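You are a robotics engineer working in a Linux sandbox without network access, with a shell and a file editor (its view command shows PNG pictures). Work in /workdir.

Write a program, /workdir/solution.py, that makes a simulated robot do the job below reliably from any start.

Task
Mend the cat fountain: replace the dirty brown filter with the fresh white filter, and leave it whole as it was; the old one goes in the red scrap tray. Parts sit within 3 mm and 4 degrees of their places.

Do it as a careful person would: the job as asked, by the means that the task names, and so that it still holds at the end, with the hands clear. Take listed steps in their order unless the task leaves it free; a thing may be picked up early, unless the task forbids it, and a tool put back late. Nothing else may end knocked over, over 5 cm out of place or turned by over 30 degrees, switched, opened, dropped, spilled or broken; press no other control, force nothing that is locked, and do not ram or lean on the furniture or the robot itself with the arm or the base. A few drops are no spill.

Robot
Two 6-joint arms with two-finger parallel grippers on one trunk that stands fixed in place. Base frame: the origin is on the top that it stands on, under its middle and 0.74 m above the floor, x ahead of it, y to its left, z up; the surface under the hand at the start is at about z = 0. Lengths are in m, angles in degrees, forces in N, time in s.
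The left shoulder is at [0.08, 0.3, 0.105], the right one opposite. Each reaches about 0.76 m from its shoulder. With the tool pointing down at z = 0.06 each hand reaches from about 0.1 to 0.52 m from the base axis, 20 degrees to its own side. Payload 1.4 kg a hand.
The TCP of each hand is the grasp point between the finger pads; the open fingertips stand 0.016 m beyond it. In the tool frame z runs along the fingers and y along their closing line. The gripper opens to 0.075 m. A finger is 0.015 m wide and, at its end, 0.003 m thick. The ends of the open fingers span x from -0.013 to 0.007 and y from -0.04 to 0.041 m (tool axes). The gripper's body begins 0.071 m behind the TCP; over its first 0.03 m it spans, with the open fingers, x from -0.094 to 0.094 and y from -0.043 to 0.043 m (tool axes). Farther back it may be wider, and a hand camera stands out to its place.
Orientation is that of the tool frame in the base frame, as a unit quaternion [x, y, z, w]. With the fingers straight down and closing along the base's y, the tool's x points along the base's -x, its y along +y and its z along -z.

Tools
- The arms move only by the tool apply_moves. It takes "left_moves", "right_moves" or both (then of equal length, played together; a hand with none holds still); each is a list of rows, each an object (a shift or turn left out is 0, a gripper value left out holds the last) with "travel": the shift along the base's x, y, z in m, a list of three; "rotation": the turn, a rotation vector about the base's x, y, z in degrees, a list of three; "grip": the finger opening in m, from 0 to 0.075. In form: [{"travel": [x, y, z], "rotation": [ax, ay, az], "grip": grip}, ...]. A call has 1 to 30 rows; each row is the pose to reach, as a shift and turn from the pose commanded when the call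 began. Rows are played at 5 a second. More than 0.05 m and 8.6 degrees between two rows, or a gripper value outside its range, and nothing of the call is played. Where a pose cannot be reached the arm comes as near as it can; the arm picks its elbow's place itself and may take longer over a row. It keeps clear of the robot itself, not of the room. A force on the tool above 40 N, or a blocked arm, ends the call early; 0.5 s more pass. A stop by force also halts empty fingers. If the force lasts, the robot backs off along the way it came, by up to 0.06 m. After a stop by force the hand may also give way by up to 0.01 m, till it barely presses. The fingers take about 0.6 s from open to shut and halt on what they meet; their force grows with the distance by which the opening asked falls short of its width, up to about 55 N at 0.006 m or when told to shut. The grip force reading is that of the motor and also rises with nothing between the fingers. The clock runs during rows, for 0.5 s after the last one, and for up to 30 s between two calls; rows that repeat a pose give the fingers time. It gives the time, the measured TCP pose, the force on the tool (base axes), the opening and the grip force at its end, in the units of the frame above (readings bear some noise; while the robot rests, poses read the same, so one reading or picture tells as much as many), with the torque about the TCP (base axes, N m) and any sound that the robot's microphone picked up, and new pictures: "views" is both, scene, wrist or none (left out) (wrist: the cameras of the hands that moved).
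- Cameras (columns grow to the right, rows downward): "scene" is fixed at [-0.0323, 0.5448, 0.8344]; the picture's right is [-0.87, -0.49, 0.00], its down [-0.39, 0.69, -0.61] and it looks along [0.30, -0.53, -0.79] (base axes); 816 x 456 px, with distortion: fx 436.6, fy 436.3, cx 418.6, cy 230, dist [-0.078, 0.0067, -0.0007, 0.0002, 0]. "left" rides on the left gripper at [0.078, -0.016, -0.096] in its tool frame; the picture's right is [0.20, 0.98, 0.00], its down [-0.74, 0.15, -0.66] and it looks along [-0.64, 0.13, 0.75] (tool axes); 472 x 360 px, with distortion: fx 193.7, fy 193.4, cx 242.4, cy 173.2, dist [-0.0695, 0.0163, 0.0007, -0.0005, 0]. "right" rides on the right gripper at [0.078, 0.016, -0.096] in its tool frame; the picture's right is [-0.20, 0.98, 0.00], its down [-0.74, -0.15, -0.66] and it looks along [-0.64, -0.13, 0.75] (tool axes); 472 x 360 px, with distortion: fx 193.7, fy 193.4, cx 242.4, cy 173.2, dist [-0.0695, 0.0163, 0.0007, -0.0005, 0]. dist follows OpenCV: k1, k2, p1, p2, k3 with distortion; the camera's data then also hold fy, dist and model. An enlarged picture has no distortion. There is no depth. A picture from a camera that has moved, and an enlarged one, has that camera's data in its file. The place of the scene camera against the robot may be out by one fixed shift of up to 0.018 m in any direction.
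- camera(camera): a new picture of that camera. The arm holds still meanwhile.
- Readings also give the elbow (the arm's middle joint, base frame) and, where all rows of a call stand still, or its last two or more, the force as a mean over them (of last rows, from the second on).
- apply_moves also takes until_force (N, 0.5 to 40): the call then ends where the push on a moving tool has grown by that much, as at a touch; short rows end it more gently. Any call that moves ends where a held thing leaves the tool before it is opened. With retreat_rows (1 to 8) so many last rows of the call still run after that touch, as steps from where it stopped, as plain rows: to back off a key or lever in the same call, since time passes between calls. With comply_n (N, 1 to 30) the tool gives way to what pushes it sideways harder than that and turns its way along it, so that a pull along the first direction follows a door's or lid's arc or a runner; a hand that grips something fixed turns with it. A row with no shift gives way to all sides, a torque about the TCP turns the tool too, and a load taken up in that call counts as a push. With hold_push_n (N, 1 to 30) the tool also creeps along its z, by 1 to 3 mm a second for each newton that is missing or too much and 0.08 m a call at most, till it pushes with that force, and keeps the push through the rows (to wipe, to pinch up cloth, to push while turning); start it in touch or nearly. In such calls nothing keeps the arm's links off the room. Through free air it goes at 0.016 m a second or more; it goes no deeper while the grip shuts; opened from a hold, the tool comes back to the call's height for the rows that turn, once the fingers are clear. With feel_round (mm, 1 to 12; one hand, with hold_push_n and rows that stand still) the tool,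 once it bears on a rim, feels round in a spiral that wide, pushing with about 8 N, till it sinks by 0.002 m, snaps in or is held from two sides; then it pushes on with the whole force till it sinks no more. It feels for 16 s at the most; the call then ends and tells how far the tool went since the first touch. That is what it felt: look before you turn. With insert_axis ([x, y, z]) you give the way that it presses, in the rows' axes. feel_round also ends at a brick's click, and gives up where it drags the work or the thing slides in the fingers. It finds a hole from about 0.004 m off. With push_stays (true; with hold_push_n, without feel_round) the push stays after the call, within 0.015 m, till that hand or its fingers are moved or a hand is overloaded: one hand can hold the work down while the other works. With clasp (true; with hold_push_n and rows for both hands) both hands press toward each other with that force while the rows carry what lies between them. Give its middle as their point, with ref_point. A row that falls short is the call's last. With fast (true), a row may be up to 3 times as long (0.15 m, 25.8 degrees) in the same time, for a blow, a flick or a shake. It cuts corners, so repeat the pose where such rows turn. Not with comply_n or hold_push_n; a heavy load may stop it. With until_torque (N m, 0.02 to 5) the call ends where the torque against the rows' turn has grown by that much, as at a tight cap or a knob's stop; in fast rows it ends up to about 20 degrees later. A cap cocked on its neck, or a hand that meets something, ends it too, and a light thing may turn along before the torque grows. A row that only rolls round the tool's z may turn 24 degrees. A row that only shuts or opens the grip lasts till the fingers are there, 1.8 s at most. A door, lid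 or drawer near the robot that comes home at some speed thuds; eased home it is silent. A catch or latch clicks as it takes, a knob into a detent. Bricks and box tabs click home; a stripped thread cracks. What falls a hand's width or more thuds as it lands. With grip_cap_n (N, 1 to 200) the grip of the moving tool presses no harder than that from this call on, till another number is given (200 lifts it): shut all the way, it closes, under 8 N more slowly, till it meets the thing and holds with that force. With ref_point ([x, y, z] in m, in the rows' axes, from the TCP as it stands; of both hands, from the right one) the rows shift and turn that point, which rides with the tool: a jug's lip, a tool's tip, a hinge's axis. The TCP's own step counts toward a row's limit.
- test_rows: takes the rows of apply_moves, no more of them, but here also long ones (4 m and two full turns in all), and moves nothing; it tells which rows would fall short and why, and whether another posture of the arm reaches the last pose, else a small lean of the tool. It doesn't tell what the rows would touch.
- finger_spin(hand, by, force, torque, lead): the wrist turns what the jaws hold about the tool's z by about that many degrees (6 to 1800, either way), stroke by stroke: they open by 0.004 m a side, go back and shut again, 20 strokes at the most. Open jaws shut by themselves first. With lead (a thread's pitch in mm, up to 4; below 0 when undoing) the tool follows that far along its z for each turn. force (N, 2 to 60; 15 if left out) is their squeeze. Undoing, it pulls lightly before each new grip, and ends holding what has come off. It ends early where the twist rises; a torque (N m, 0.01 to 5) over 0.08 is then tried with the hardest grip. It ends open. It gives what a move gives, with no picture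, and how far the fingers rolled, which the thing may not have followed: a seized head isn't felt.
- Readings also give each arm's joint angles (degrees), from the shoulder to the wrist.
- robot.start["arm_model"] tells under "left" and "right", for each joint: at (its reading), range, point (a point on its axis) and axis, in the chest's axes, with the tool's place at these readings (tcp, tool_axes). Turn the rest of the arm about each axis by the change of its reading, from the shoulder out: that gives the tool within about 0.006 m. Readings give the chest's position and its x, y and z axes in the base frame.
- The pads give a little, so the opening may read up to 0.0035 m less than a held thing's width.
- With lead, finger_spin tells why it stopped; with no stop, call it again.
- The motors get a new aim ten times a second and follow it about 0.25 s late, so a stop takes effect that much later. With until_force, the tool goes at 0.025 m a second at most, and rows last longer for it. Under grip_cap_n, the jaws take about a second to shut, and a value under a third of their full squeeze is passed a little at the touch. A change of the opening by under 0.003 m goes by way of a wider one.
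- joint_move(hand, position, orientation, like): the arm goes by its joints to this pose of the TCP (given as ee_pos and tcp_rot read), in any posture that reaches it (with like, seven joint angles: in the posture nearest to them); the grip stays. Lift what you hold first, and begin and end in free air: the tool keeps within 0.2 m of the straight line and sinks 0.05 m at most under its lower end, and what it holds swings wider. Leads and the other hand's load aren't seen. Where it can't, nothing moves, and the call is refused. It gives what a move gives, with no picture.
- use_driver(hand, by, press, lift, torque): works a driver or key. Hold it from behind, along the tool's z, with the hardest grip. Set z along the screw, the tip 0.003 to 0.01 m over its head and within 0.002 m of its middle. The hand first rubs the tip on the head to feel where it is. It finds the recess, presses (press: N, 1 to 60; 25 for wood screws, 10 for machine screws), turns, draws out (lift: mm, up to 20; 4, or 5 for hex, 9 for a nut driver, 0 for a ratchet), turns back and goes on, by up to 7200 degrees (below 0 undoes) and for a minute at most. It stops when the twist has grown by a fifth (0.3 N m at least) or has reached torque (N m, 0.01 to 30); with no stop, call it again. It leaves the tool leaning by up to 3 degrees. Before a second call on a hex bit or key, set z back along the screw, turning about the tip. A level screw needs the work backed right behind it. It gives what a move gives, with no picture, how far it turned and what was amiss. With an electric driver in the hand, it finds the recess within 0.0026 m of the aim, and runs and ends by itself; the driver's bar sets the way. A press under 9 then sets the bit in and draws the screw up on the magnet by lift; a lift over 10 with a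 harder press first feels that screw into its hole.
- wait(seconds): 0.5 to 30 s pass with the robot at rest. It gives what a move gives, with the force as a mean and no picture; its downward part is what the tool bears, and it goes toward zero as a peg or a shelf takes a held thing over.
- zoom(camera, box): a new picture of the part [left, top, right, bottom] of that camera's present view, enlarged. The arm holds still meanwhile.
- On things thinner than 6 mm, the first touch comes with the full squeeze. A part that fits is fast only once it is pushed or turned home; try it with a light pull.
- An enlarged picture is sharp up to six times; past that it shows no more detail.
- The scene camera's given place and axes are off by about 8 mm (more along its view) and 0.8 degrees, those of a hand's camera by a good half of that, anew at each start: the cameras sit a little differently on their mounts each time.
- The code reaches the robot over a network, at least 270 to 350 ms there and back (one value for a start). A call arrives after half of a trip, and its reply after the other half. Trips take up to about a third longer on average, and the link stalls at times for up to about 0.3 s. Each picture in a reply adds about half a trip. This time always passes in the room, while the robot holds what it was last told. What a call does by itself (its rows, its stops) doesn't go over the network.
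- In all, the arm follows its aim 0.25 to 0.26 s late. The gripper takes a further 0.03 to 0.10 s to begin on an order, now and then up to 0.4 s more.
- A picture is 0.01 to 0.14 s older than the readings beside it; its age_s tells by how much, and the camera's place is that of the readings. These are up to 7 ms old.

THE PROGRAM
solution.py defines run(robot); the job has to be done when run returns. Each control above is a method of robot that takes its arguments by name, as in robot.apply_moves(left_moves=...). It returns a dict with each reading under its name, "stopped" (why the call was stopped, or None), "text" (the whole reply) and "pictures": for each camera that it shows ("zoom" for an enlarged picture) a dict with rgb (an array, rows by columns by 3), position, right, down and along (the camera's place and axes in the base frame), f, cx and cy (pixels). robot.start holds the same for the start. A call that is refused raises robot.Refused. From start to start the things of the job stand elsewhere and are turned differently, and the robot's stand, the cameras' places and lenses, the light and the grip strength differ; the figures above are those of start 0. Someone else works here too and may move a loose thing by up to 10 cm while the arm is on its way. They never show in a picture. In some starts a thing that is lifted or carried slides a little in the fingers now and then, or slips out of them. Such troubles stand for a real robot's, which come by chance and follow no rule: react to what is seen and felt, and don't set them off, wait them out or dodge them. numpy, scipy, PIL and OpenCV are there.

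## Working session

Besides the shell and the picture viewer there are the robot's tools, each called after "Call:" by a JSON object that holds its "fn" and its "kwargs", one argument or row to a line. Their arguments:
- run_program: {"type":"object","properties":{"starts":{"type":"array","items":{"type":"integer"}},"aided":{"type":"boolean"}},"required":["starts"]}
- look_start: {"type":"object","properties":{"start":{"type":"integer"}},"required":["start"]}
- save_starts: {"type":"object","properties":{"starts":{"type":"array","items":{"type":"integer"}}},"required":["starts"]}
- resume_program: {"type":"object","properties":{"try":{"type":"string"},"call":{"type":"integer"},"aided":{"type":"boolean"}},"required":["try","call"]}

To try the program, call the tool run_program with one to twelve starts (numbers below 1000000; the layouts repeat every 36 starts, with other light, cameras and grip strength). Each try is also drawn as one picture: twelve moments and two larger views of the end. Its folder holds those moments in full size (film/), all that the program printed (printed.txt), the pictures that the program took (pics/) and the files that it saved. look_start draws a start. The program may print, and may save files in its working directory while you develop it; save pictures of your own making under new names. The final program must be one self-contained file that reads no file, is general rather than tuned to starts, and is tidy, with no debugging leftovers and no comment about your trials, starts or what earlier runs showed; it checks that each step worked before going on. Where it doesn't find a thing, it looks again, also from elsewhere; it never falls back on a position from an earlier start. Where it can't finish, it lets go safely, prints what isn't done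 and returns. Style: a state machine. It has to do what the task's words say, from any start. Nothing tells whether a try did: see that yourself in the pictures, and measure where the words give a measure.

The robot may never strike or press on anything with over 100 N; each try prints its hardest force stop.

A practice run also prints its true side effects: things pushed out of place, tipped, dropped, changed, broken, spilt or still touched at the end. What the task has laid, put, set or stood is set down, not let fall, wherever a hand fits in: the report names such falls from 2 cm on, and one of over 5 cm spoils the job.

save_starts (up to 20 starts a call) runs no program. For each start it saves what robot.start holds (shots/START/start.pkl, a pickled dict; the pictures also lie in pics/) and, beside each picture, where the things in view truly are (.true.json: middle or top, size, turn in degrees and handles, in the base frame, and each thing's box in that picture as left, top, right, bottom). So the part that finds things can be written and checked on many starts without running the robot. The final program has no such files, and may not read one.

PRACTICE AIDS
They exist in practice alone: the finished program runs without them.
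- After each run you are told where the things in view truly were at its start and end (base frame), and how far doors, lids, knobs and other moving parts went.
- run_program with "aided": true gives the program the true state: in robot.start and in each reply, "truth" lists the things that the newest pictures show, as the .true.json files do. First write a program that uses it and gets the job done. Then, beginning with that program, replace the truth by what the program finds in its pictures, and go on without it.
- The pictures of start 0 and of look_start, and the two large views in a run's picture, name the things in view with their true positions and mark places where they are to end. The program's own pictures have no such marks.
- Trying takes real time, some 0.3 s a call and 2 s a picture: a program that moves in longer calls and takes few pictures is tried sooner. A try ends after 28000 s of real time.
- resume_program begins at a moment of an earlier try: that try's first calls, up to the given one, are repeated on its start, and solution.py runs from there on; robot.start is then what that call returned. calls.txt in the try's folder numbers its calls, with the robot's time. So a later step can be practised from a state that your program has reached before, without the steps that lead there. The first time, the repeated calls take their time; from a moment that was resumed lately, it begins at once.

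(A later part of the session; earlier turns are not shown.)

```bash
cd /workdir/dev && wc -l src/* && cat src/10_geom.py src/20_view.py src/25_parts.py
```

```text
  148 src/10_geom.py
  100 src/20_view.py
  102 src/25_parts.py
  208 src/30_fit.py
  202 src/40_arm.py
   66 src/50_calib.py
   83 src/60_plan.py
  495 src/70_job.py
 1404 total
"""Mends the cat fountain.

The daisy and the dish are lifted off the basin's pipe and laid aside, the dirty filter goes into the scrap tray,
and the fresh filter, the dish and the daisy are threaded back on. Things are found by colour and measured by
fitting their outlines to the pictures of the hands' cameras; `Job` is the state machine that does the work.
"""
from collections import Counter
from contextlib import suppress
from dataclasses import dataclass, replace
from enum import Enum
from functools import lru_cache
from itertools import product

import cv2
import numpy as np
from scipy import ndimage
from scipy.optimize import least_squares
from scipy.spatial.transform import Rotation

UP = np.array([0.0, 0.0, 1.0])
SIDES = ("left", "right")


# ---------------------------------------------------------------- geometry

def rot(vector):
    """Rotation matrix of a rotation vector in radians."""
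    return cv2.Rodrigues(np.asarray(vector, float))[0]


def rot_z(degrees):
    return rot([0.0, 0.0, np.radians(degrees)])


def rot_vector(matrix):
    return Rotation.from_matrix(matrix).as_rotvec()


def unit(vector):
    return vector / np.linalg.norm(vector, axis=-1, keepdims=True)


def norm(vector):
    return float(np.linalg.norm(vector))


def at_height(point, z):
    return np.array([point[0], point[1], z])


def wrap(angle, period=360.0):
    return (angle + period / 2) % period - period / 2


def heading(degrees):
    return rot_z(degrees)[:, 0]


def ring(radius, z, angles):
    return np.stack([radius * np.cos(angles), radius * np.sin(angles), z + 0 * angles], -1)


class Pose:
    """A place p and a rotation R."""

    def __init__(self, p, R=None):
        self.p = np.array(p, float)
        self.R = np.eye(3) if R is None else np.array(R, float)

    def __matmul__(self, other):
        return Pose(self.p + self.R @ other.p, self.R @ other.R)

    def inverse(self):
        return Pose(-self.R.T @ self.p, self.R.T)

    def apply(self, points):
        return np.asarray(points) @ self.R.T + self.p

    def shifted(self, by):
        return Pose(self.p + by, self.R)

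    def turned(self, degrees):
        """Turned about its own z axis."""
        return Pose(self.p, self.R @ rot_z(degrees))

    def level(self, z):
        return Pose(at_height(self.p, z), rot_z(self.yaw))

    def angle_to(self, other):
        return float(np.degrees(norm(rot_vector(other.R @ self.R.T))))

    def toward(self, other, share):
        turn = rot(share * rot_vector(other.R @ self.R.T))
        return Pose(self.p + share * (other.p - self.p), turn @ self.R)

    @property
    def tilt(self):
        return float(np.degrees(np.arccos(np.clip(self.R[2, 2], -1, 1))))

    @property
    def yaw(self):
        return float(np.degrees(np.arctan2(self.R[1, 0] - self.R[0, 1], self.R[0, 0] + self.R[1, 1])))


class Chain:
    """The kinematics of one arm, in the degrees of its six joints."""

    JOINTS = [0, 1, 3, 4, 5, 6]

    def __init__(self, model, chest):
        self.zero = np.array(model["at"])[self.JOINTS]
        self.limits = np.array(model["range"])[self.JOINTS]
        self.points = np.array(model["point"])[self.JOINTS] + chest
        self.axes = unit(np.array(model["axis"])[self.JOINTS])
        axes = Rotation.from_matrix(np.array(model["tool_axes"]).T).as_matrix()
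        self.tool = Pose(np.array(model["tcp"]) + chest, axes)

    def frames(self, q):
        """The tool's pose, and a point and the axis of each joint."""
        R, t, points, axes = np.eye(3), np.zeros(3), [], []
        for point, axis, angle in zip(self.points, self.axes, np.radians(q - self.zero)):
            points.append(R @ point + t)
            axes.append(R @ axis)
            turn = rot(axis * angle)
            t, R = t + R @ (point - turn @ point), R @ turn
        return Pose(t, R) @ self.tool, np.array(points), np.array(axes)

    def forward(self, q):
        return self.frames(q)[0]

    def jacobian(self, q):
        """Shift and turn of the tool for a radian of each joint."""
        tool, points, axes = self.frames(q)
        return tool, np.cross(axes, tool.p - points).T, axes.T

    def inverse(self, pose, q):
        """The joints nearest to q that give the pose, and whether they do."""
        q = np.array(q, float)
        for _ in range(40):
            tool, shift, turn = self.jacobian(q)
            miss = np.r_[pose.p - tool.p, 0.2 * rot_vector(pose.R @ tool.R.T)]
            if norm(miss) < 2e-5:
                return q, True
            J = np.vstack([shift, 0.2 * turn])
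            step = np.degrees(np.linalg.solve(J.T @ J + 1e-5 * np.eye(6), J.T @ miss))
            q += step * min(1.0, 20.0 / np.abs(step).max())
        return q, False



# ---------------------------------------------------------------- pictures

class View:
    """A picture with the pose and the lens of its camera."""

    def __init__(self, picture):
        self.rgb = np.asarray(picture["rgb"]).astype(np.float32)
        axes = np.array([picture["right"], picture["down"], picture["along"]]).T
        self.pose = Pose(picture["position"], Rotation.from_matrix(axes).as_matrix())
        self.f = picture["f"]
        self.K = np.array([[self.f, 0, picture["cx"]], [0, picture.get("fy", self.f), picture["cy"]], [0, 0, 1.0]])
        self.dist = np.array(picture.get("dist", np.zeros(5)), float)
        self.size = np.array(self.rgb.shape[1::-1])
        self.channels, self.masks = contrasts(self.rgb), colours(self.rgb)

    def project(self, points):
        """Pixels of points; those far outside the field of view land far outside the picture."""
        c = (points - self.pose.p) @ self.pose.R
        x, y = (c[..., i] / np.maximum(c[..., 2], 1e-4) for i in (0, 1))
        r2 = np.minimum(x * x + y * y, 4.0)
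        k1, k2, p1, p2, k3 = self.dist
        gain = 1 + r2 * (k1 + r2 * (k2 + r2 * k3))
        xs, ys = np.clip(x, -2, 2), np.clip(y, -2, 2)
        u = x * gain + 2 * p1 * xs * ys + p2 * (r2 + 2 * xs * xs)
        v = y * gain + 2 * p2 * xs * ys + p1 * (r2 + 2 * ys * ys)
        return np.stack([self.K[0, 0] * u + self.K[0, 2], self.K[1, 1] * v + self.K[1, 2]], -1)

    def rays(self, pixels):
        flat = cv2.undistortPoints(np.array(pixels, float).reshape(-1, 1, 2), self.K, self.dist).reshape(-1, 2)
        return np.c_[flat, np.ones(len(flat))] @ self.pose.R.T

    def on_plane(self, pixels, plane):
        """Where the pixels' rays meet the xy plane of a pose, in that pose's axes."""
        eye, rays = plane.inverse().apply(self.pose.p), self.rays(pixels) @ plane.R
        return eye - rays * (eye[2] / rays[:, 2:])

    def inside(self, pixels, margin=1.0):
        return ((pixels >= margin) & (pixels <= self.size - 1 - margin)).all(-1)

    def scale(self, point):
        """Pixels to a metre at the point."""
        return self.f / max((point - self.pose.p) @ self.pose.R[:, 2], 0.02)

    def shows(self, points, covers=()):
        """Which points are in the picture, and behind neither a gripper nor one of the covers."""
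        pixels = self.project(points)
        shown = self.inside(pixels, 4) & (sample(self.masks["gripper"], pixels) < 0.5)
        for cover in covers:
            shown &= ~cover.hides(points, self.pose.p)
        return shown


@dataclass
class Cover:
    """A cylinder round a pose's z axis that hides what lies behind it."""
    pose: Pose
    radius: float
    low: float
    high: float

    def hides(self, points, eye):
        points, eye = self.pose.inverse().apply(points), self.pose.inverse().apply(eye)
        rays = eye - points
        ends = np.sort((np.array([self.low, self.high]) - points[..., 2:]) / (rays[..., 2:] + 1e-9))
        first, last = np.maximum(ends[..., 0], 0.0), np.minimum(ends[..., 1], 1.0)
        points, rays = points[..., :2], rays[..., :2]
        nearest = np.clip(-(points * rays).sum(-1) / ((rays ** 2).sum(-1) + 1e-12), first, last)
        return (last > first) & (np.linalg.norm(points + nearest[..., None] * rays, axis=-1) < self.radius)


def contrasts(rgb):
    """For each colour, a picture in which things of that colour are bright."""
    r, g, b = cv2.split(rgb)
    return {"white": np.minimum(r, b), "blue": b - r, "yellow": np.minimum(r, g) - b, "brown": 1.5 * (g - b),
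            "red": r - g, "light": g}


def colours(rgb):
    """For each colour, where the picture shows it. The dirty filter is a little greener than the wood."""
    hue, saturation, value = cv2.split(cv2.cvtColor(cv2.blur(rgb, (3, 3)) / 255, cv2.COLOR_RGB2HSV))
    warm = (hue > 20) & (hue < 52) & (saturation > 0.28) & (saturation < 0.78) & (value > 0.22)
    greener = hue > (np.percentile(hue[warm], 35) + 4 if warm.any() else 0)
    black = ((rgb.max(2) < 62) & (np.ptp(rgb, axis=2) < 16)).astype(np.uint8)
    black = cv2.morphologyEx(black, cv2.MORPH_OPEN, np.ones((3, 3), np.uint8))
    masks = {"warm": warm,
             "wood": warm & ~greener,
             "brown": warm & greener,
             "white": (saturation < 0.24) & (value > 0.36),
             "blue": (hue > 180) & (hue < 213) & (saturation > 0.28) & (value > 0.27),
             "red": (np.abs(wrap(hue)) < 16) & (saturation > 0.5) & (value > 0.18),
             "gripper": cv2.dilate(black, np.ones((7, 7), np.uint8))}
    return {name: mask.astype(np.float32) for name, mask in masks.items()}


def sample(image, pixels):
    """The image's values at a list or a grid of pixels."""
    x, y = (np.atleast_2d(np.clip(pixels[..., i], -9999, 9999)).astype(np.float32) for i in (0, 1))
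    return cv2.remap(image, x, y, cv2.INTER_LINEAR, borderMode=cv2.BORDER_REPLICATE).reshape(pixels.shape[:-1])


# ---------------------------------------------------------------- the things and their shapes

class Edge:
    """An edge round a thing's axis, given as (radius, height); the colour's contrast falls outward if sign > 0.

    A wall has a foot and a top: it shows its foot where it faces the camera, else its top, and at the heights
    of `sides` its two flanks. `shape` scales the radius by the angle.
    """

    def __init__(self, colour, sign, foot, top=None, count=72, sides=None, shape=np.ones_like, far_only=False):
        self.colour, self.sign, self.foot, self.top = colour, sign, foot, top or foot
        self.sides, self.shape, self.far_only = sides, shape, far_only
        self.angles = (np.arange(count) + 0.5) * 2 * np.pi / count

    def points(self, eye):
        """Points, tangents and outward directions in the thing's axes, seen from the eye."""
        (r0, z0), (r1, z1) = self.foot, self.top
        a, flare = self.angles, (r1 - r0) / max(z1 - z0, 1e-6)
        line = ring(self.shape(a), 0.0, a)
        tangents = unit(ring(self.shape(a + 0.01), 0.0, a + 0.01) - ring(self.shape(a - 0.01), 0.0, a - 0.01))
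        outward = np.cross(tangents, UP)
        facing = ((eye - line * r0 - z0 * UP) * (outward - flare * UP)).sum(1) > 0
        points = np.where(facing[:, None], line * r0 + z0 * UP, line * r1 + z1 * UP)
        if self.far_only:
            points, tangents, outward = points[~facing], tangents[~facing], outward[~facing]
        reach = (r0 + flare * (eye[2] - z0)) / max(norm(eye[:2]), 1e-6)
        if self.sides is not None and abs(reach) < 0.95:
            heights = np.tile(self.sides, 2)
            a = np.arctan2(eye[1], eye[0]) + np.repeat([-1, 1], len(self.sides)) * np.arccos(reach)
            points = np.vstack([points, ring(r0 + flare * (heights - z0), heights, a)])
            tangents = np.vstack([tangents, ring(flare, 1.0, a)])
            outward = np.vstack([outward, ring(1.0, 0.0, a)])
        return points, tangents, outward


@dataclass(frozen=True, eq=False)
class Thing:
    """A thing's shape in its own axes, z up from its foot."""
    name: str
    colour: str
    radius: float
    body: tuple                 # between these heights it has about that radius
    height: float
    edges: tuple = ()
    hub: tuple = (0.0, 0.0)     # radius and lower end of what stands up in its middle
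    period: float = 360.0       # it looks the same after this turn
    seat: float = 0.0           # height of its foot in the whole fountain
    bore: float = 0.0           # height of its bore's mouth
    grip: float = 0.0           # height at which it is held; 0 for what isn't handled
    width: float = 0.0          # the opening that holds it

    def bounds(self, pose, margin):
        around = np.radians(np.arange(0, 360, 15))
        return pose.apply(np.vstack([ring(self.radius + margin, z, around) for z in (0.0, self.body[1])]
                                    + [(self.height + margin) * UP]))

    def in_shade(self):
        """As it looks when its wall lies in shade, so that its top edge is its outline."""
        wall, *others = self.edges
        return replace(self, edges=(Edge(wall.colour, wall.sign, wall.top), *others))

    def covers(self, pose):
        return [Cover(pose, self.radius + 0.004, self.body[0] - 0.003, self.body[1] + 0.003),
                Cover(pose, self.hub[0] + 0.003, 0.0, self.height + 0.003)]


def petals(angles):
    return 1 - 0.169 * np.abs(wrap(angles, np.pi / 4) / (np.pi / 8)) ** 3.2


def tray_sides(angles):
    return (np.abs(np.cos(angles)) ** 10 + np.abs(np.sin(angles) * 19 / 17) ** 10) ** -0.1


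FILTER_SHAPE = dict(radius=0.063, body=(0.0, 0.012), height=0.026, hub=(0.017, 0.01), period=60.0, seat=0.056,
                    grip=0.0215, width=0.0305)

BASIN = Thing("basin", "white", 0.09, (0.006, 0.083), 0.125, hub=(0.0075, 0.056), edges=(
    Edge("white", 1, (0.08545, 0.0058), (0.08967, 0.0833), sides=np.linspace(0.01, 0.07, 9)),
    Edge("white", -1, (0.0824, 0.083)),
    Edge("white", 1, (0.00705, 0.09), (0.00705, 0.1233), 12, np.linspace(0.095, 0.12, 5), far_only=True)))
DIRTY_FILTER = Thing("dirty filter", "brown", **FILTER_SHAPE, edges=(
    Edge("brown", 1, (0.0628, 0.0005), (0.0628, 0.012)),
    Edge("light", -1, (0.0596, 0.012))))
FRESH_FILTER = Thing("fresh filter", "white", **FILTER_SHAPE, edges=(
    Edge("white", 1, (0.0628, 0.0005), (0.0628, 0.012)),
    Edge("light", -1, (0.0075, 0.0256), count=12)))
DISH = Thing("dish", "blue", 0.091, (0.004, 0.014), 0.029, hub=(0.019, 0.009), period=20.0, seat=0.08, bore=0.005,
             grip=0.0185, width=0.0386)
DAISY = Thing("daisy", "white", 0.036, (0.015, 0.018), 0.036, hub=(0.0155, 0.017), period=45.0, seat=0.112,
              grip=0.026, width=0.0275, edges=(
    Edge("white", 1, (0.037, 0.0152), (0.037, 0.0172), 96, shape=petals),
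    Edge("yellow", 1, (0.0146, 0.0173), (0.0146, 0.0317), 32, np.linspace(0.02, 0.028, 4)),
    Edge("light", -1, (0.0037, 0.036), count=12)))
TRAY = Thing("tray", "red", 0.092, (0.004, 0.022), 0.025, period=180.0, edges=(
    Edge("red", 1, (0.093, 0.002), (0.095, 0.024), 96, shape=tray_sides),))

FILTERS = (DIRTY_FILTER, FRESH_FILTER)
DISH_HOLES = (0.0548, 0.009)    # radius and height of the ring of holes
TRAY_FLOOR = 0.004
```

```bash
cd /workdir/dev && cat src/30_fit.py
```

```text
# ---------------------------------------------------------------- measuring a thing in a picture

def match_edges(view, thing, pose, reach, covers):
    """For each visible point of the thing's edges: the point, its normal in the picture, the nearest strong
    edge pixel within reach (m) along that normal, and whether there is one."""
    eye, scale = pose.inverse().apply(view.pose.p), view.scale(pose.p)
    count = int(np.ceil(max(reach * scale, 2.0) * 2))
    steps = np.arange(-count - 4, count + 5) / 2
    hub = Cover(pose, *thing.hub, thing.height)
    found = [(np.zeros((0, 3)), np.zeros((0, 2)), np.zeros((0, 2)), np.zeros(0, bool))]
    for edge in thing.edges:
        model, tangents, outward = edge.points(eye)
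        if len(model) == 0:
            continue
        points = pose.apply(model)
        if edge.foot[0] > hub.radius:
            keep = view.shows(points, [hub, *covers])
        elif edge.sign > 0:
            keep = view.shows(points, covers)
        else:
            keep = view.inside(view.project(points), 4)
        if not keep.any():
            continue
        model, points = model[keep], points[keep]
        pixels = view.project(points)
        along = unit(view.project(points + 1e-4 * tangents[keep] @ pose.R.T) - pixels)
        normals = along[:, ::-1] * [1, -1]
        out = view.project(points + 1e-4 * outward[keep] @ pose.R.T) - pixels
        normals *= np.where((normals * out).sum(1) < 0, -1, 1)[:, None]
        grid = pixels[:, None] + steps[:, None] * normals[:, None]
        profile = sum(sample(view.channels[edge.colour], grid + k * along[:, None]) for k in (-1, 0, 1)) / 3
        fall = -2 * edge.sign * ndimage.gaussian_filter1d(profile, 1.5, axis=1, order=1)[:, 3:-3]
        peaks = (fall[:, 1:-1] >= fall[:, :-2]) & (fall[:, 1:-1] > fall[:, 2:])
        merit = peaks * np.sqrt(np.maximum(fall[:, 1:-1], 0)) * np.exp(-(steps[4:-4] / steps[-5]) ** 2 / 2)
        best, rows = merit.argmax(1), np.arange(len(model))
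        left, peak, right = (fall[rows, best + k] for k in range(3))
        offset = steps[4:-4][best] + 0.25 * (left - right) / np.minimum(left - 2 * peak + right, -1e-6)
        good = (merit.max(1) > 0) & (peak > 2.5)
        found.append((model, normals, pixels + np.where(good, offset, 0)[:, None] * normals, good))
    return tuple(np.concatenate(column) for column in zip(*found))


def nudged(pose, x):
    return Pose(pose.p + x[:3], rot(x[3:]) @ pose.R)


def adjust(misses, pose, prior, spread, tolerance, noise):
    """A robust Gauss-Newton fit of a pose. misses(pose) are in metres; spread is the prior's, in m and radians."""
    for _ in range(3):
        base = misses(pose)
        J = np.stack([(misses(nudged(pose, 1e-5 * axis)) - base) / 1e-5 for axis in np.eye(6)], 1)
        weights = np.clip(1 - (base / tolerance) ** 2, 0, None) ** 2 / noise ** 2
        drift = np.r_[pose.p - prior.p, rot_vector(pose.R @ prior.R.T)]
        H = J.T @ (J * weights[:, None]) + np.diag(spread ** -2.0)
        pose = nudged(pose, -np.linalg.solve(H, J.T @ (weights * base) + drift / spread ** 2))
    return pose


def fit_outline(view, thing, guess, spread, covers, reach):
    """The pose whose edges fit the picture best, and the share of its visible edge points that it explains."""
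    pose, share = guess, 0.0
    while reach > 0.0009:
        model, normals, pixels, good = match_edges(view, thing, pose, reach, covers)
        if good.sum() < 15:
            return guess, 0.0
        scale = view.scale(pose.p)

        def misses(trial):
            return ((view.project(trial.apply(model[good])) - pixels[good]) * normals[good]).sum(1) / scale

        pose = adjust(misses, pose, guess, spread, max(0.9 * reach, 1.5 / scale), max(0.0008, reach / 2))
        near = 0.0015 if thing is TRAY else 0.0005
        share = (np.abs(misses(pose)) < max(near, 0.8 / scale)).sum() / max(len(good), 40)
        reach *= 0.68
    return pose, share


def dark_dots(view):
    """The middles of the small dark spots that blue surrounds."""
    blue = view.rgb[..., 2]
    around = cv2.morphologyEx(blue, cv2.MORPH_CLOSE, np.ones((33, 33), np.uint8))
    count, labels, boxes, _ = cv2.connectedComponentsWithStats((blue < 0.6 * around).astype(np.uint8))
    dots = []
    for label, (x, y, w, h, _) in enumerate(boxes[1:], 1):
        if max(w, h) > 32 or min(x, y) < 2 or x + w + 2 > view.size[0] or y + h + 2 > view.size[1]:
            continue
        window = np.s_[y - 2:y + h + 2, x - 2:x + w + 2]
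        rest = labels[window] != label
        ground = np.median(blue[window][rest])
        if np.percentile(view.channels["blue"][window][rest], 15) > 18 and blue[window][~rest].min() < 0.6 * ground:
            depth = np.clip(0.9 * ground - blue[window], 1e-6, None)
            dots.append(np.array(ndimage.center_of_mass(depth))[::-1] + [x - 2, y - 2])
    return np.array(dots).reshape(-1, 2)


def likely_rings(view, dots, guess):
    """Poses of the dish to start a fit from: the guess, then those near it whose ring passes by the most dots."""
    yield guess
    radius, z = DISH_HOLES
    middles, rings = np.array(list(product(*[np.arange(-0.09, 0.091, 0.003)] * 2, [0.0]))), []
    for rise in np.arange(-0.06, 0.061, 0.012):
        flat = view.on_plane(dots, guess @ Pose((z + rise) * UP))
        votes = np.exp(-((np.linalg.norm(flat - middles[:, None], axis=-1) - radius) / 0.004) ** 2).sum(1)
        rings.append((votes.max() - 15 * abs(rise), guess @ Pose(middles[votes.argmax()] + rise * UP)))
    yield from (pose for _, pose in sorted(rings, key=lambda each: -each[0])[:5])


def fit_holes(view, dots, guess):
    """The dish's pose from its ring of holes, or None."""
    radius, z = DISH_HOLES
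    pose, spread, step = guess, np.array([0.05, 0.05, 0.05, 0.3, 0.3, 0.5]), np.radians(DISH.period)
    for reach in (0.012, 0.006, 0.003, 0.001):
        flat = view.on_plane(dots, pose @ Pose(z * UP))
        on_ring = np.abs(np.hypot(*flat[:, :2].T) - radius) < reach
        if on_ring.sum() < 6:
            return None
        angles, pixels = np.arctan2(flat[on_ring, 1], flat[on_ring, 0]), dots[on_ring]
        phase = np.angle(np.exp(2j * np.pi * angles / step).sum()) * step / (2 * np.pi)
        model = ring(radius, z, np.round((angles - phase) / step) * step)
        scale = view.scale(pose.p)

        def misses(trial):
            return (view.project(trial.apply(model)) - pixels).ravel() / scale

        pose = adjust(misses, pose.turned(np.degrees(phase)), guess, spread, 2 * reach, 0.0002)
    close = np.linalg.norm(misses(pose).reshape(-1, 2), axis=1) < max(0.0003, 0.5 / scale)
    if close.sum() < max(6, 0.8 * len(close)):
        return None
    return pose.turned(wrap(guess.yaw - pose.yaw) - wrap(guess.yaw - pose.yaw, DISH.period))


def ribs_aligned(view, pose, covers):
    """A filter's pose, turned by the least that lays its x axis along a rib."""
    angles = np.radians(np.arange(360.0))
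    points = pose.apply(np.stack([ring(r, 0.0115, angles) for r in np.linspace(0.032, 0.054, 12)]))
    light = sample(view.channels["light"], view.project(points))
    shown = view.shows(points, [*covers, Cover(pose, 0.019, 0.0, 0.028)])
    change = (ndimage.gaussian_filter1d(light, 0.7, axis=1, order=1, mode="wrap") * shown).sum(0)
    lines = np.sqrt(np.abs(change) / np.maximum(shown.sum(0), 6))
    folded = ndimage.gaussian_filter1d(lines.reshape(6, 60).sum(0), 2.5, mode="wrap")
    return pose.turned(wrap(folded.argmax(), 60))


def measure(view, thing, guess, rough=False, covers=()):
    """The thing's pose as the picture shows it, or None. A rough guess may be centimetres off and turned any way."""
    if thing is DISH:
        dots = dark_dots(view)
        starts = likely_rings(view, dots, guess) if len(dots) >= 6 else ()
        return next(filter(None, (fit_holes(view, dots, start) for start in starts)), None)
    reach = min(0.02, thing.radius / 3.5) if rough else 0.007
    shift, rise, lean = {BASIN: (0.03, 0.002, 0.007), TRAY: (0.03, 0.005, 0.02)}.get(
        thing, (0.04, 0.03, 0.2) if rough else (0.01, 0.005, 0.04))
    spread = np.array([shift, shift, rise, lean, lean, 0.3 if thing in (DAISY, TRAY) else 1e-4])
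    turns = {DAISY: (0, 15, -15), TRAY: range(0, 180, 20)}.get(thing, (0,)) if rough else (0,)
    looks = [thing, thing.in_shade()] if thing in FILTERS else [thing]
    pose, share = max((fit_outline(view, look, guess.turned(turn), spread, covers, reach)
                       for look, turn in product(looks, turns)), key=lambda fit: fit[1])
    if share < 0.6:
        return None
    return ribs_aligned(view, pose, covers) if thing in FILTERS else pose


# ---------------------------------------------------------------- searching the table

CELL = 0.004
TABLE = np.stack(np.meshgrid(np.arange(-0.1, 0.72, CELL), np.arange(-0.8, 0.8, CELL), [0.0], indexing="ij"), -1)[:, :, 0]


def from_above(view, image, z, covers=()):
    """An image of the view laid out on the table's grid at a height; 0 where the view doesn't show it."""
    points = TABLE + z * UP
    return sample(image, view.project(points)) * view.shows(points, covers)


def ring_mean(image, inner, outer):
    steps = np.arange(-np.ceil(outer / CELL), np.ceil(outer / CELL) + 1) * CELL
    distance = np.hypot(*np.meshgrid(steps, steps))
    kernel = ((distance >= inner) & (distance <= outer)).astype(np.float32)
    return cv2.filter2D(image.astype(np.float32), -1, kernel / kernel.sum(), borderType=cv2.BORDER_CONSTANT)


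def search(view, thing, z, covers=()):
    """Places where a patch of the thing's colour and size stands at a height, with a score for each."""
    signs = view.masks[thing.colour] - view.masks["wood"]
    patch = np.minimum(*(from_above(view, signs, z + height, covers) for height in thing.body))
    score = (ring_mean(patch, 0.0, 0.95 * thing.radius)
             - 1.5 * ring_mean(patch > 0, 1.1 * thing.radius, 1.1 * thing.radius + 0.02))
    places = []
    while len(places) < 3 and score.max() > 0.2:
        best = np.unravel_index(score.argmax(), score.shape)
        places.append((float(score[best]), at_height(TABLE[best], z)))
        score[np.linalg.norm(TABLE - TABLE[best], axis=-1) < 1.2 * thing.radius] = 0
    return places


def free_room(views):
    """For each cell of the table's grid, how far bare wood reaches round it. Joints tell the floor from wood."""
    seen = blocked = np.zeros(TABLE.shape[:2], bool)
    for view in views:
        light = cv2.GaussianBlur(view.channels["light"], (0, 0), 0.7)
        joints = cv2.morphologyEx(light, cv2.MORPH_BLACKHAT, np.ones((7, 7), np.uint8)) > 0.2 * light
        other = cv2.dilate((joints | (view.masks["warm"] == 0)).astype(np.float32), np.ones((2, 2), np.uint8))
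        clear = 1 - cv2.dilate(view.masks["gripper"], np.ones((9, 9), np.uint8))
        seen = seen | (from_above(view, clear, 0.0) > 0.5)
        blocked = blocked | (from_above(view, other * clear, 0.0) > 0.3)
    return cv2.distanceTransform(np.pad(seen & ~blocked, 1).astype(np.uint8), cv2.DIST_L2, 5)[1:-1, 1:-1] * CELL
```

```bash
cd /workdir/dev && cat src/40_arm.py src/50_calib.py
```

```text
# ---------------------------------------------------------------- arms

OPEN = 0.075
TIP_CORNER = np.array([0.0035, 0.0, 0.016])     # in the tool's axes, between the fingertips' corners that the camera sees
FINGERS = np.array([[0.0, y, z] for y in (-0.05, 0.05) for z in (-0.005, 0.035)])
PINCH = np.array([0.0, 0.0, 0.010])             # the point between the fingers by which parts are held
HOUSING = np.array([[a * x, b * y, -0.071] for x, y in ((0.094, 0.043), (0.043, 0.094)) for a in (-1, 1) for b in (-1, 1)])
DEAD_BAND = np.array([0.34, 0.85, 0.52, 0.62, 0.68, 0.58])   # degrees that friction holds each joint back
TRAVEL_HEIGHT = 0.19                            # the empty hand passes over the whole fountain at this height
LOOKOUTS = (0, -55, 55)                         # directions in which a hand looks over the table; > 0 is its own side


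class Trouble(Exception):
    """Something didn't go as it should."""


class Arm:
    """One arm with its camera. Its poses are true ones: the readings corrected by the calibration."""

    def __init__(self, robot, side):
        self.robot, self.side = robot, side
        start = robot.start
        self.chain = Chain(start["arm_model"][side], np.array(start["chest position"]))
        self.base = at_height(self.chain.points[0], 0.0)
        self.errors = np.zeros(12)          # joint offsets (degrees), camera shift (mm) and turn (degrees)
        self.q = self.chain.zero
        self.take(start)
        self.command, self.q_command = self.reading, self.q
        self.heard = ""
        self.sag = np.zeros(6)              # the middle of each joint's dead band
        self.lens = View(start["pictures"][side])
        self.mount = self.reading.inverse() @ self.lens.pose

    def take(self, reply):
        """Takes the readings of a reply."""
        side = self.side
        self.reading = Pose(reply[side + "_ee_pos"], Rotation.from_quat(reply[side + "_tcp_rot"]).as_matrix())
        self.q = self.chain.inverse(self.reading, self.q)[0]
        self.opening = reply[side + "_gripper_width"]

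    @property
    def pose(self):
        return self.chain.forward(self.q + self.errors[:6])

    def camera_pose(self, q, errors):
        mount = Pose(self.mount.p + 1e-3 * errors[6:9], rot(np.radians(errors[9:])) @ self.mount.R)
        return self.chain.forward(q + errors[:6]) @ mount

    def azimuth(self, point):
        return float(np.degrees(np.arctan2(point[1] - self.base[1], point[0] - self.base[0])))

    def radius(self, point):
        return norm(point[:2] - self.base[:2])

    def within(self, point, near, far):
        """The nearest point whose distance from the arm's base lies between the two."""
        return at_height(self.base + np.clip(self.radius(point), near, far) * heading(self.azimuth(point)), point[2])

    def stance(self, point, lean, spin=0.0):
        """The tool at a point, its fingers leaning away from the arm's base, then turned about the vertical."""
        return Pose(point, rot_z(self.azimuth(point) + spin) @ rot([0, -np.radians(lean), 0]) @ np.diag([-1, 1, -1]))

    def easy_stance(self, point, least=15.0, spin=0.0):
        """The stance with the smallest lean that the arm reaches, or None."""
        stances = (self.stance(point, lean, spin) for lean in np.arange(least, least + 30, 2))
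        return next((stance for stance in stances if self.joints(stance)[1]), None)

    def lookout(self, direction):
        return self.easy_stance(self.base + 0.18 * heading(direction * np.sign(self.base[1])) + 0.21 * UP)

    def joints(self, pose, near=None):
        """The readings that give a true pose, and whether they are well within reach."""
        if near is None:
            near = np.array([self.azimuth(pose.p) * self.chain.axes[0, 2], 0, 100, 60, 90, 0])
        q, found = self.chain.inverse(pose, near + self.errors[:6])
        q = q - self.errors[:6]
        low, high = self.chain.limits.T
        return q, found and bool((q > low + 4).all() and (q < high - 4).all() and q[2] > 28)

    def balls(self, q):
        """Middles and radii of balls that enclose the arm from the elbow on."""
        tool, joints, _ = self.chain.frames(q)
        hand = tool.apply([[0, 0.05, -0.08], [0, -0.05, -0.08], self.mount.p, [0, 0, 0]])
        return np.vstack([joints[2:], joints[2:4].mean(0), hand]), np.array([0.07] * 5 + [0.05] * 3 + [0.04])

    def clearance(self, pose, other, postures):
        """The least gap between this arm at a pose and the other arm in any of its postures."""
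        middles, radii = self.balls(self.joints(pose)[0])
        return min((np.linalg.norm(middles[:, None] - others, axis=-1) - radii[:, None] - other_radii).min()
                   for others, other_radii in map(other.balls, postures))

    def row(self, pose):
        return {"travel": (pose.p - self.command.p).tolist(),
                "rotation": np.degrees(rot_vector(pose.R @ self.command.R.T)).tolist()}

    def permits(self, poses):
        """Whether the robot's own check lets the arm go through these poses."""
        rows = [self.row(self.chain.forward(self.joints(pose)[0])) for pose in poses]
        return "every row is in reach" in self.robot.test_rows(**{self.side + "_moves": rows})["text"]

    def send(self, commands, grip=None):
        """Plays a list of joint commands."""
        stages = []
        for last, q in zip([self.q_command, *commands], commands):
            a, b = self.chain.forward(last), self.chain.forward(q)
            count = int(max(norm(b.p - a.p) / 0.043, a.angle_to(b) / 7.5)) + 1
            stages += list(np.linspace(last, q, count + 1)[1:])
        for first in range(0, len(stages), 30):
            batch = stages[first:first + 30]
            rows = [self.row(self.chain.forward(q)) for q in batch]
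            if grip is not None:
                rows[0]["grip"] = float(np.clip(grip, 0.0, OPEN))
            reply = self.robot.apply_moves(**{self.side + "_moves": rows})
            self.take(reply)
            self.heard += str(reply.get("heard", ""))
            self.command, self.q_command = self.chain.forward(batch[-1]), batch[-1]
            if reply["stopped"] or norm(self.reading.p - self.command.p) > 0.05:
                self.command, self.q_command, self.sag = self.reading, self.q, np.zeros(6)
                raise Trouble(f"the {self.side} arm was stopped ({reply['stopped'] or 'it fell short'})")

    def play(self, path, grip=None, free=True):
        """Runs through a list of joint readings, each joint's command leading by its dead band.
        A move in free air also shows where the middle of each dead band lies."""
        lead = np.clip((self.q_command - self.q - self.sag) / DEAD_BAND, -1, 1)
        commands, before = [], self.q
        for last, q in zip([before, *path], path):
            lead = np.clip(lead + (q - last) / 0.06, -1, 1)
            commands.append(np.clip(q + self.sag + lead * DEAD_BAND, *self.chain.limits.T))
        self.send(commands + commands[-1:], grip)
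        if free:
            lag = self.q_command - self.q
            followed = (np.abs(self.q - before) > 0.25) & (np.abs(lead) == 1)
            self.sag = self.sag + 0.35 * followed * (lag - lead * DEAD_BAND - self.sag)
            self.sag = np.clip(self.sag, lag - 1.15 * DEAD_BAND, lag + 1.15 * DEAD_BAND)

    def move(self, *poses, step=0.03, grip=None, free=True):
        """Moves in straight lines through true poses."""
        path = [self.q]
        for last, pose in zip([self.pose, *poses], poses):
            count = int(max(norm(pose.p - last.p) / step, last.angle_to(pose) / 4.5)) + 1
            for i in range(count):
                path.append(self.joints(last.toward(pose, (i + 1) / count), path[-1])[0])
        if norm(self.chain.forward(path[-1] + self.errors[:6]).p - poses[-1].p) > 0.002:
            raise Trouble(f"the {self.side} arm doesn't reach so far")
        self.play(path[1:], grip, free)

    def travel(self, goal, height=TRAVEL_HEIGHT, grip=None):
        """Goes up to a height, over to the goal without cutting close by the arm's base, and down."""
        here = self.pose
        if norm(goal.p - here.p) < 0.008 and here.angle_to(goal) < 2 and grip is None:
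            return
        start, end = (Pose(at_height(pose.p, max(pose.p[2], height)), pose.R) for pose in (here, goal))
        near = min(0.21, self.radius(start.p), self.radius(end.p))
        way = [start.toward(end, share) for share in np.linspace(0, 1, int(norm(end.p - start.p) / 0.056) + 2)]
        self.move(*[Pose(self.within(pose.p, near, np.inf), pose.R) for pose in way], goal, grip=grip)

    def go_home(self):
        self.travel(self.lookout(0))

    def settle(self, pose, within=0.001):
        for _ in range(4):
            if norm(self.pose.p - pose.p) < within:
                break
            self.move(pose, step=0.01)

    def lower(self, goal, stage=0.012):
        """Sinks to a pose in short stages, and no farther once something bears the tool, which then lags more than
        friction explains. The soft joints keep the push to a few newtons. Returns whether it met something."""
        start = self.pose
        count = int(norm(goal.p - start.p) / stage) + 1
        for i in range(count):
            aim = start.toward(goal, (i + 1) / count)
            self.move(aim, step=0.004, free=False)
            if self.pose.p[2] - aim.p[2] > max(0.007, 0.075 * self.radius(aim.p) ** 2):
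                return True
        return False

    def relax(self):
        """Takes the push off what the tool bears on."""
        self.play([self.q], free=False)

    def grip(self, opening):
        self.send([self.q_command] * 5, opening)

    def look(self, points=None):
        """A new picture of the hand's camera, enlarged to the points if there are any."""
        self.lens.pose = self.camera_pose(self.q, self.errors)
        if points is None:
            picture = self.robot.camera(camera=self.side)["pictures"][self.side]
        else:
            pixels = np.clip(self.lens.project(points), 0, self.lens.size - 1)
            middle, span = (pixels.max(0) + pixels.min(0)) / 2, np.ptp(pixels, axis=0) + 10
            half = np.clip((span / self.lens.size).max(), 1 / 6, 1) * self.lens.size / 2
            middle = np.clip(middle, half, self.lens.size - half)
            box = [int(round(value)) for value in np.r_[middle - half, middle + half]]
            picture = self.robot.zoom(camera=self.side, box=box)["pictures"]["zoom"]
        view = View(picture)
        self.q = self.chain.inverse(view.pose @ self.mount.inverse(), self.q)[0]
        view.pose = self.camera_pose(self.q, self.errors)
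        return view


# ---------------------------------------------------------------- calibration

def finger_tips(views, tool, opening):
    """The middle between the open fingers' tips in the tool's axes, or None. The views are taken against different
    backgrounds, so only the fingers are dark in all of them; the tool's pose is that of the last."""
    brightness = np.max([view.rgb.max(2) + np.ptp(view.rgb, axis=2) for view in views], axis=0)
    view, pixels = views[-1], []
    along, across = np.meshgrid(np.arange(-18, 18, 0.1), np.arange(-14, 14, 0.1), indexing="ij")
    apart = opening + 0.003
    for sign in (-1, 1):
        tip = TIP_CORNER + [0, sign * apart / 2, 0]
        middle, beyond = view.project(tool.apply([tip, tip + 0.002 * UP]))
        axis = unit(beyond - middle) * view.scale(tool.apply(tip)) * 1e-3
        grid = middle + along[..., None] * axis + across[..., None] * [-axis[1], axis[0]]
        patch = sample(brightness, grid)
        dark = patch < (np.percentile(patch, 3) + np.percentile(patch, 70)) / 2
        labels = cv2.connectedComponents(dark.astype(np.uint8))[1]
        finger = labels == np.bincount(labels[0], minlength=2)[1:].argmax() + 1
        rows = np.nonzero(finger.sum(1) > 12)[0]
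        end = rows[-1] if len(rows) > 60 else len(patch)
        cut_off = end > len(patch) - 5 or finger[end - 15:, [0, -1]].any()
        if cut_off or (finger[[end - 15, end - 30, end - 60]].sum(1) > [72, 92, 140]).any():
            return None
        pixels.append(grid[end, int(round(np.nonzero(finger[end - 15:end + 1])[1].mean()))])
    rays = view.rays(pixels) @ tool.R
    depths = np.linalg.lstsq(np.c_[-rays[0], rays[1]], [0, apart, 0], rcond=None)[0]
    tips = rays * depths[:, None]
    if norm(tips[1] - tips[0] - [0, apart, 0]) > 0.002:
        return None
    return tool.inverse().apply(view.pose.p) + tips.mean(0)


class Calibration:
    """Finds both arms' joint offsets and camera mounts from views of the fingertips and of the resting dish."""

    SPREAD = np.array([2.0, 1.5, 3.0, 3.0, 2.0, 2.0, 5.0, 5.0, 5.0, 0.4, 0.4, 0.4])

    def __init__(self, arms):
        self.arms, self.shifts, self.sightings = arms, {}, []
        for arm in arms:
            arm.errors = np.zeros(12)

    def add_tips(self, arm, tips):
        arm.errors[6:9] = self.shifts[arm] = 1e3 * (TIP_CORNER - tips)

    def add_dish(self, arm, dish):
        """Takes the dish as the arm's camera sees it now. Returns its corrected pose, and whether all views agree."""
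        seen = arm.camera_pose(arm.q, arm.errors).inverse() @ dish
        self.sightings.append((arm, arm.q, seen))
        fit = least_squares(self.misses, np.concatenate([each.errors for each in self.arms]),
                            max_nfev=8, loss="soft_l1", f_scale=3)
        for each, errors in zip(self.arms, fit.x.reshape(-1, 12)):
            each.errors = errors.copy()
        return arm.camera_pose(arm.q, arm.errors) @ seen, np.abs(fit.fun).max() < 7

    def misses(self, x):
        errors = dict(zip(self.arms, x.reshape(-1, 12)))
        poses = [arm.camera_pose(q, errors[arm]) @ seen for arm, q, seen in self.sightings]
        places = np.array([[*pose.p[:2], wrap(pose.yaw - poses[0].yaw, DISH.period)] for pose in poses])
        return np.concatenate(
            [errors[arm] / self.SPREAD for arm in self.arms]
            + [(errors[arm][6:9] - shift) / 0.4 for arm, shift in self.shifts.items()]
            + [np.r_[(pose.p[2] - DISH.seat) / 0.001, np.degrees(pose.R[:2, 2]) / 0.15] for pose in poses]
            + [((places - places.mean(0)) / [0.001, 0.001, 0.2]).ravel()])
```

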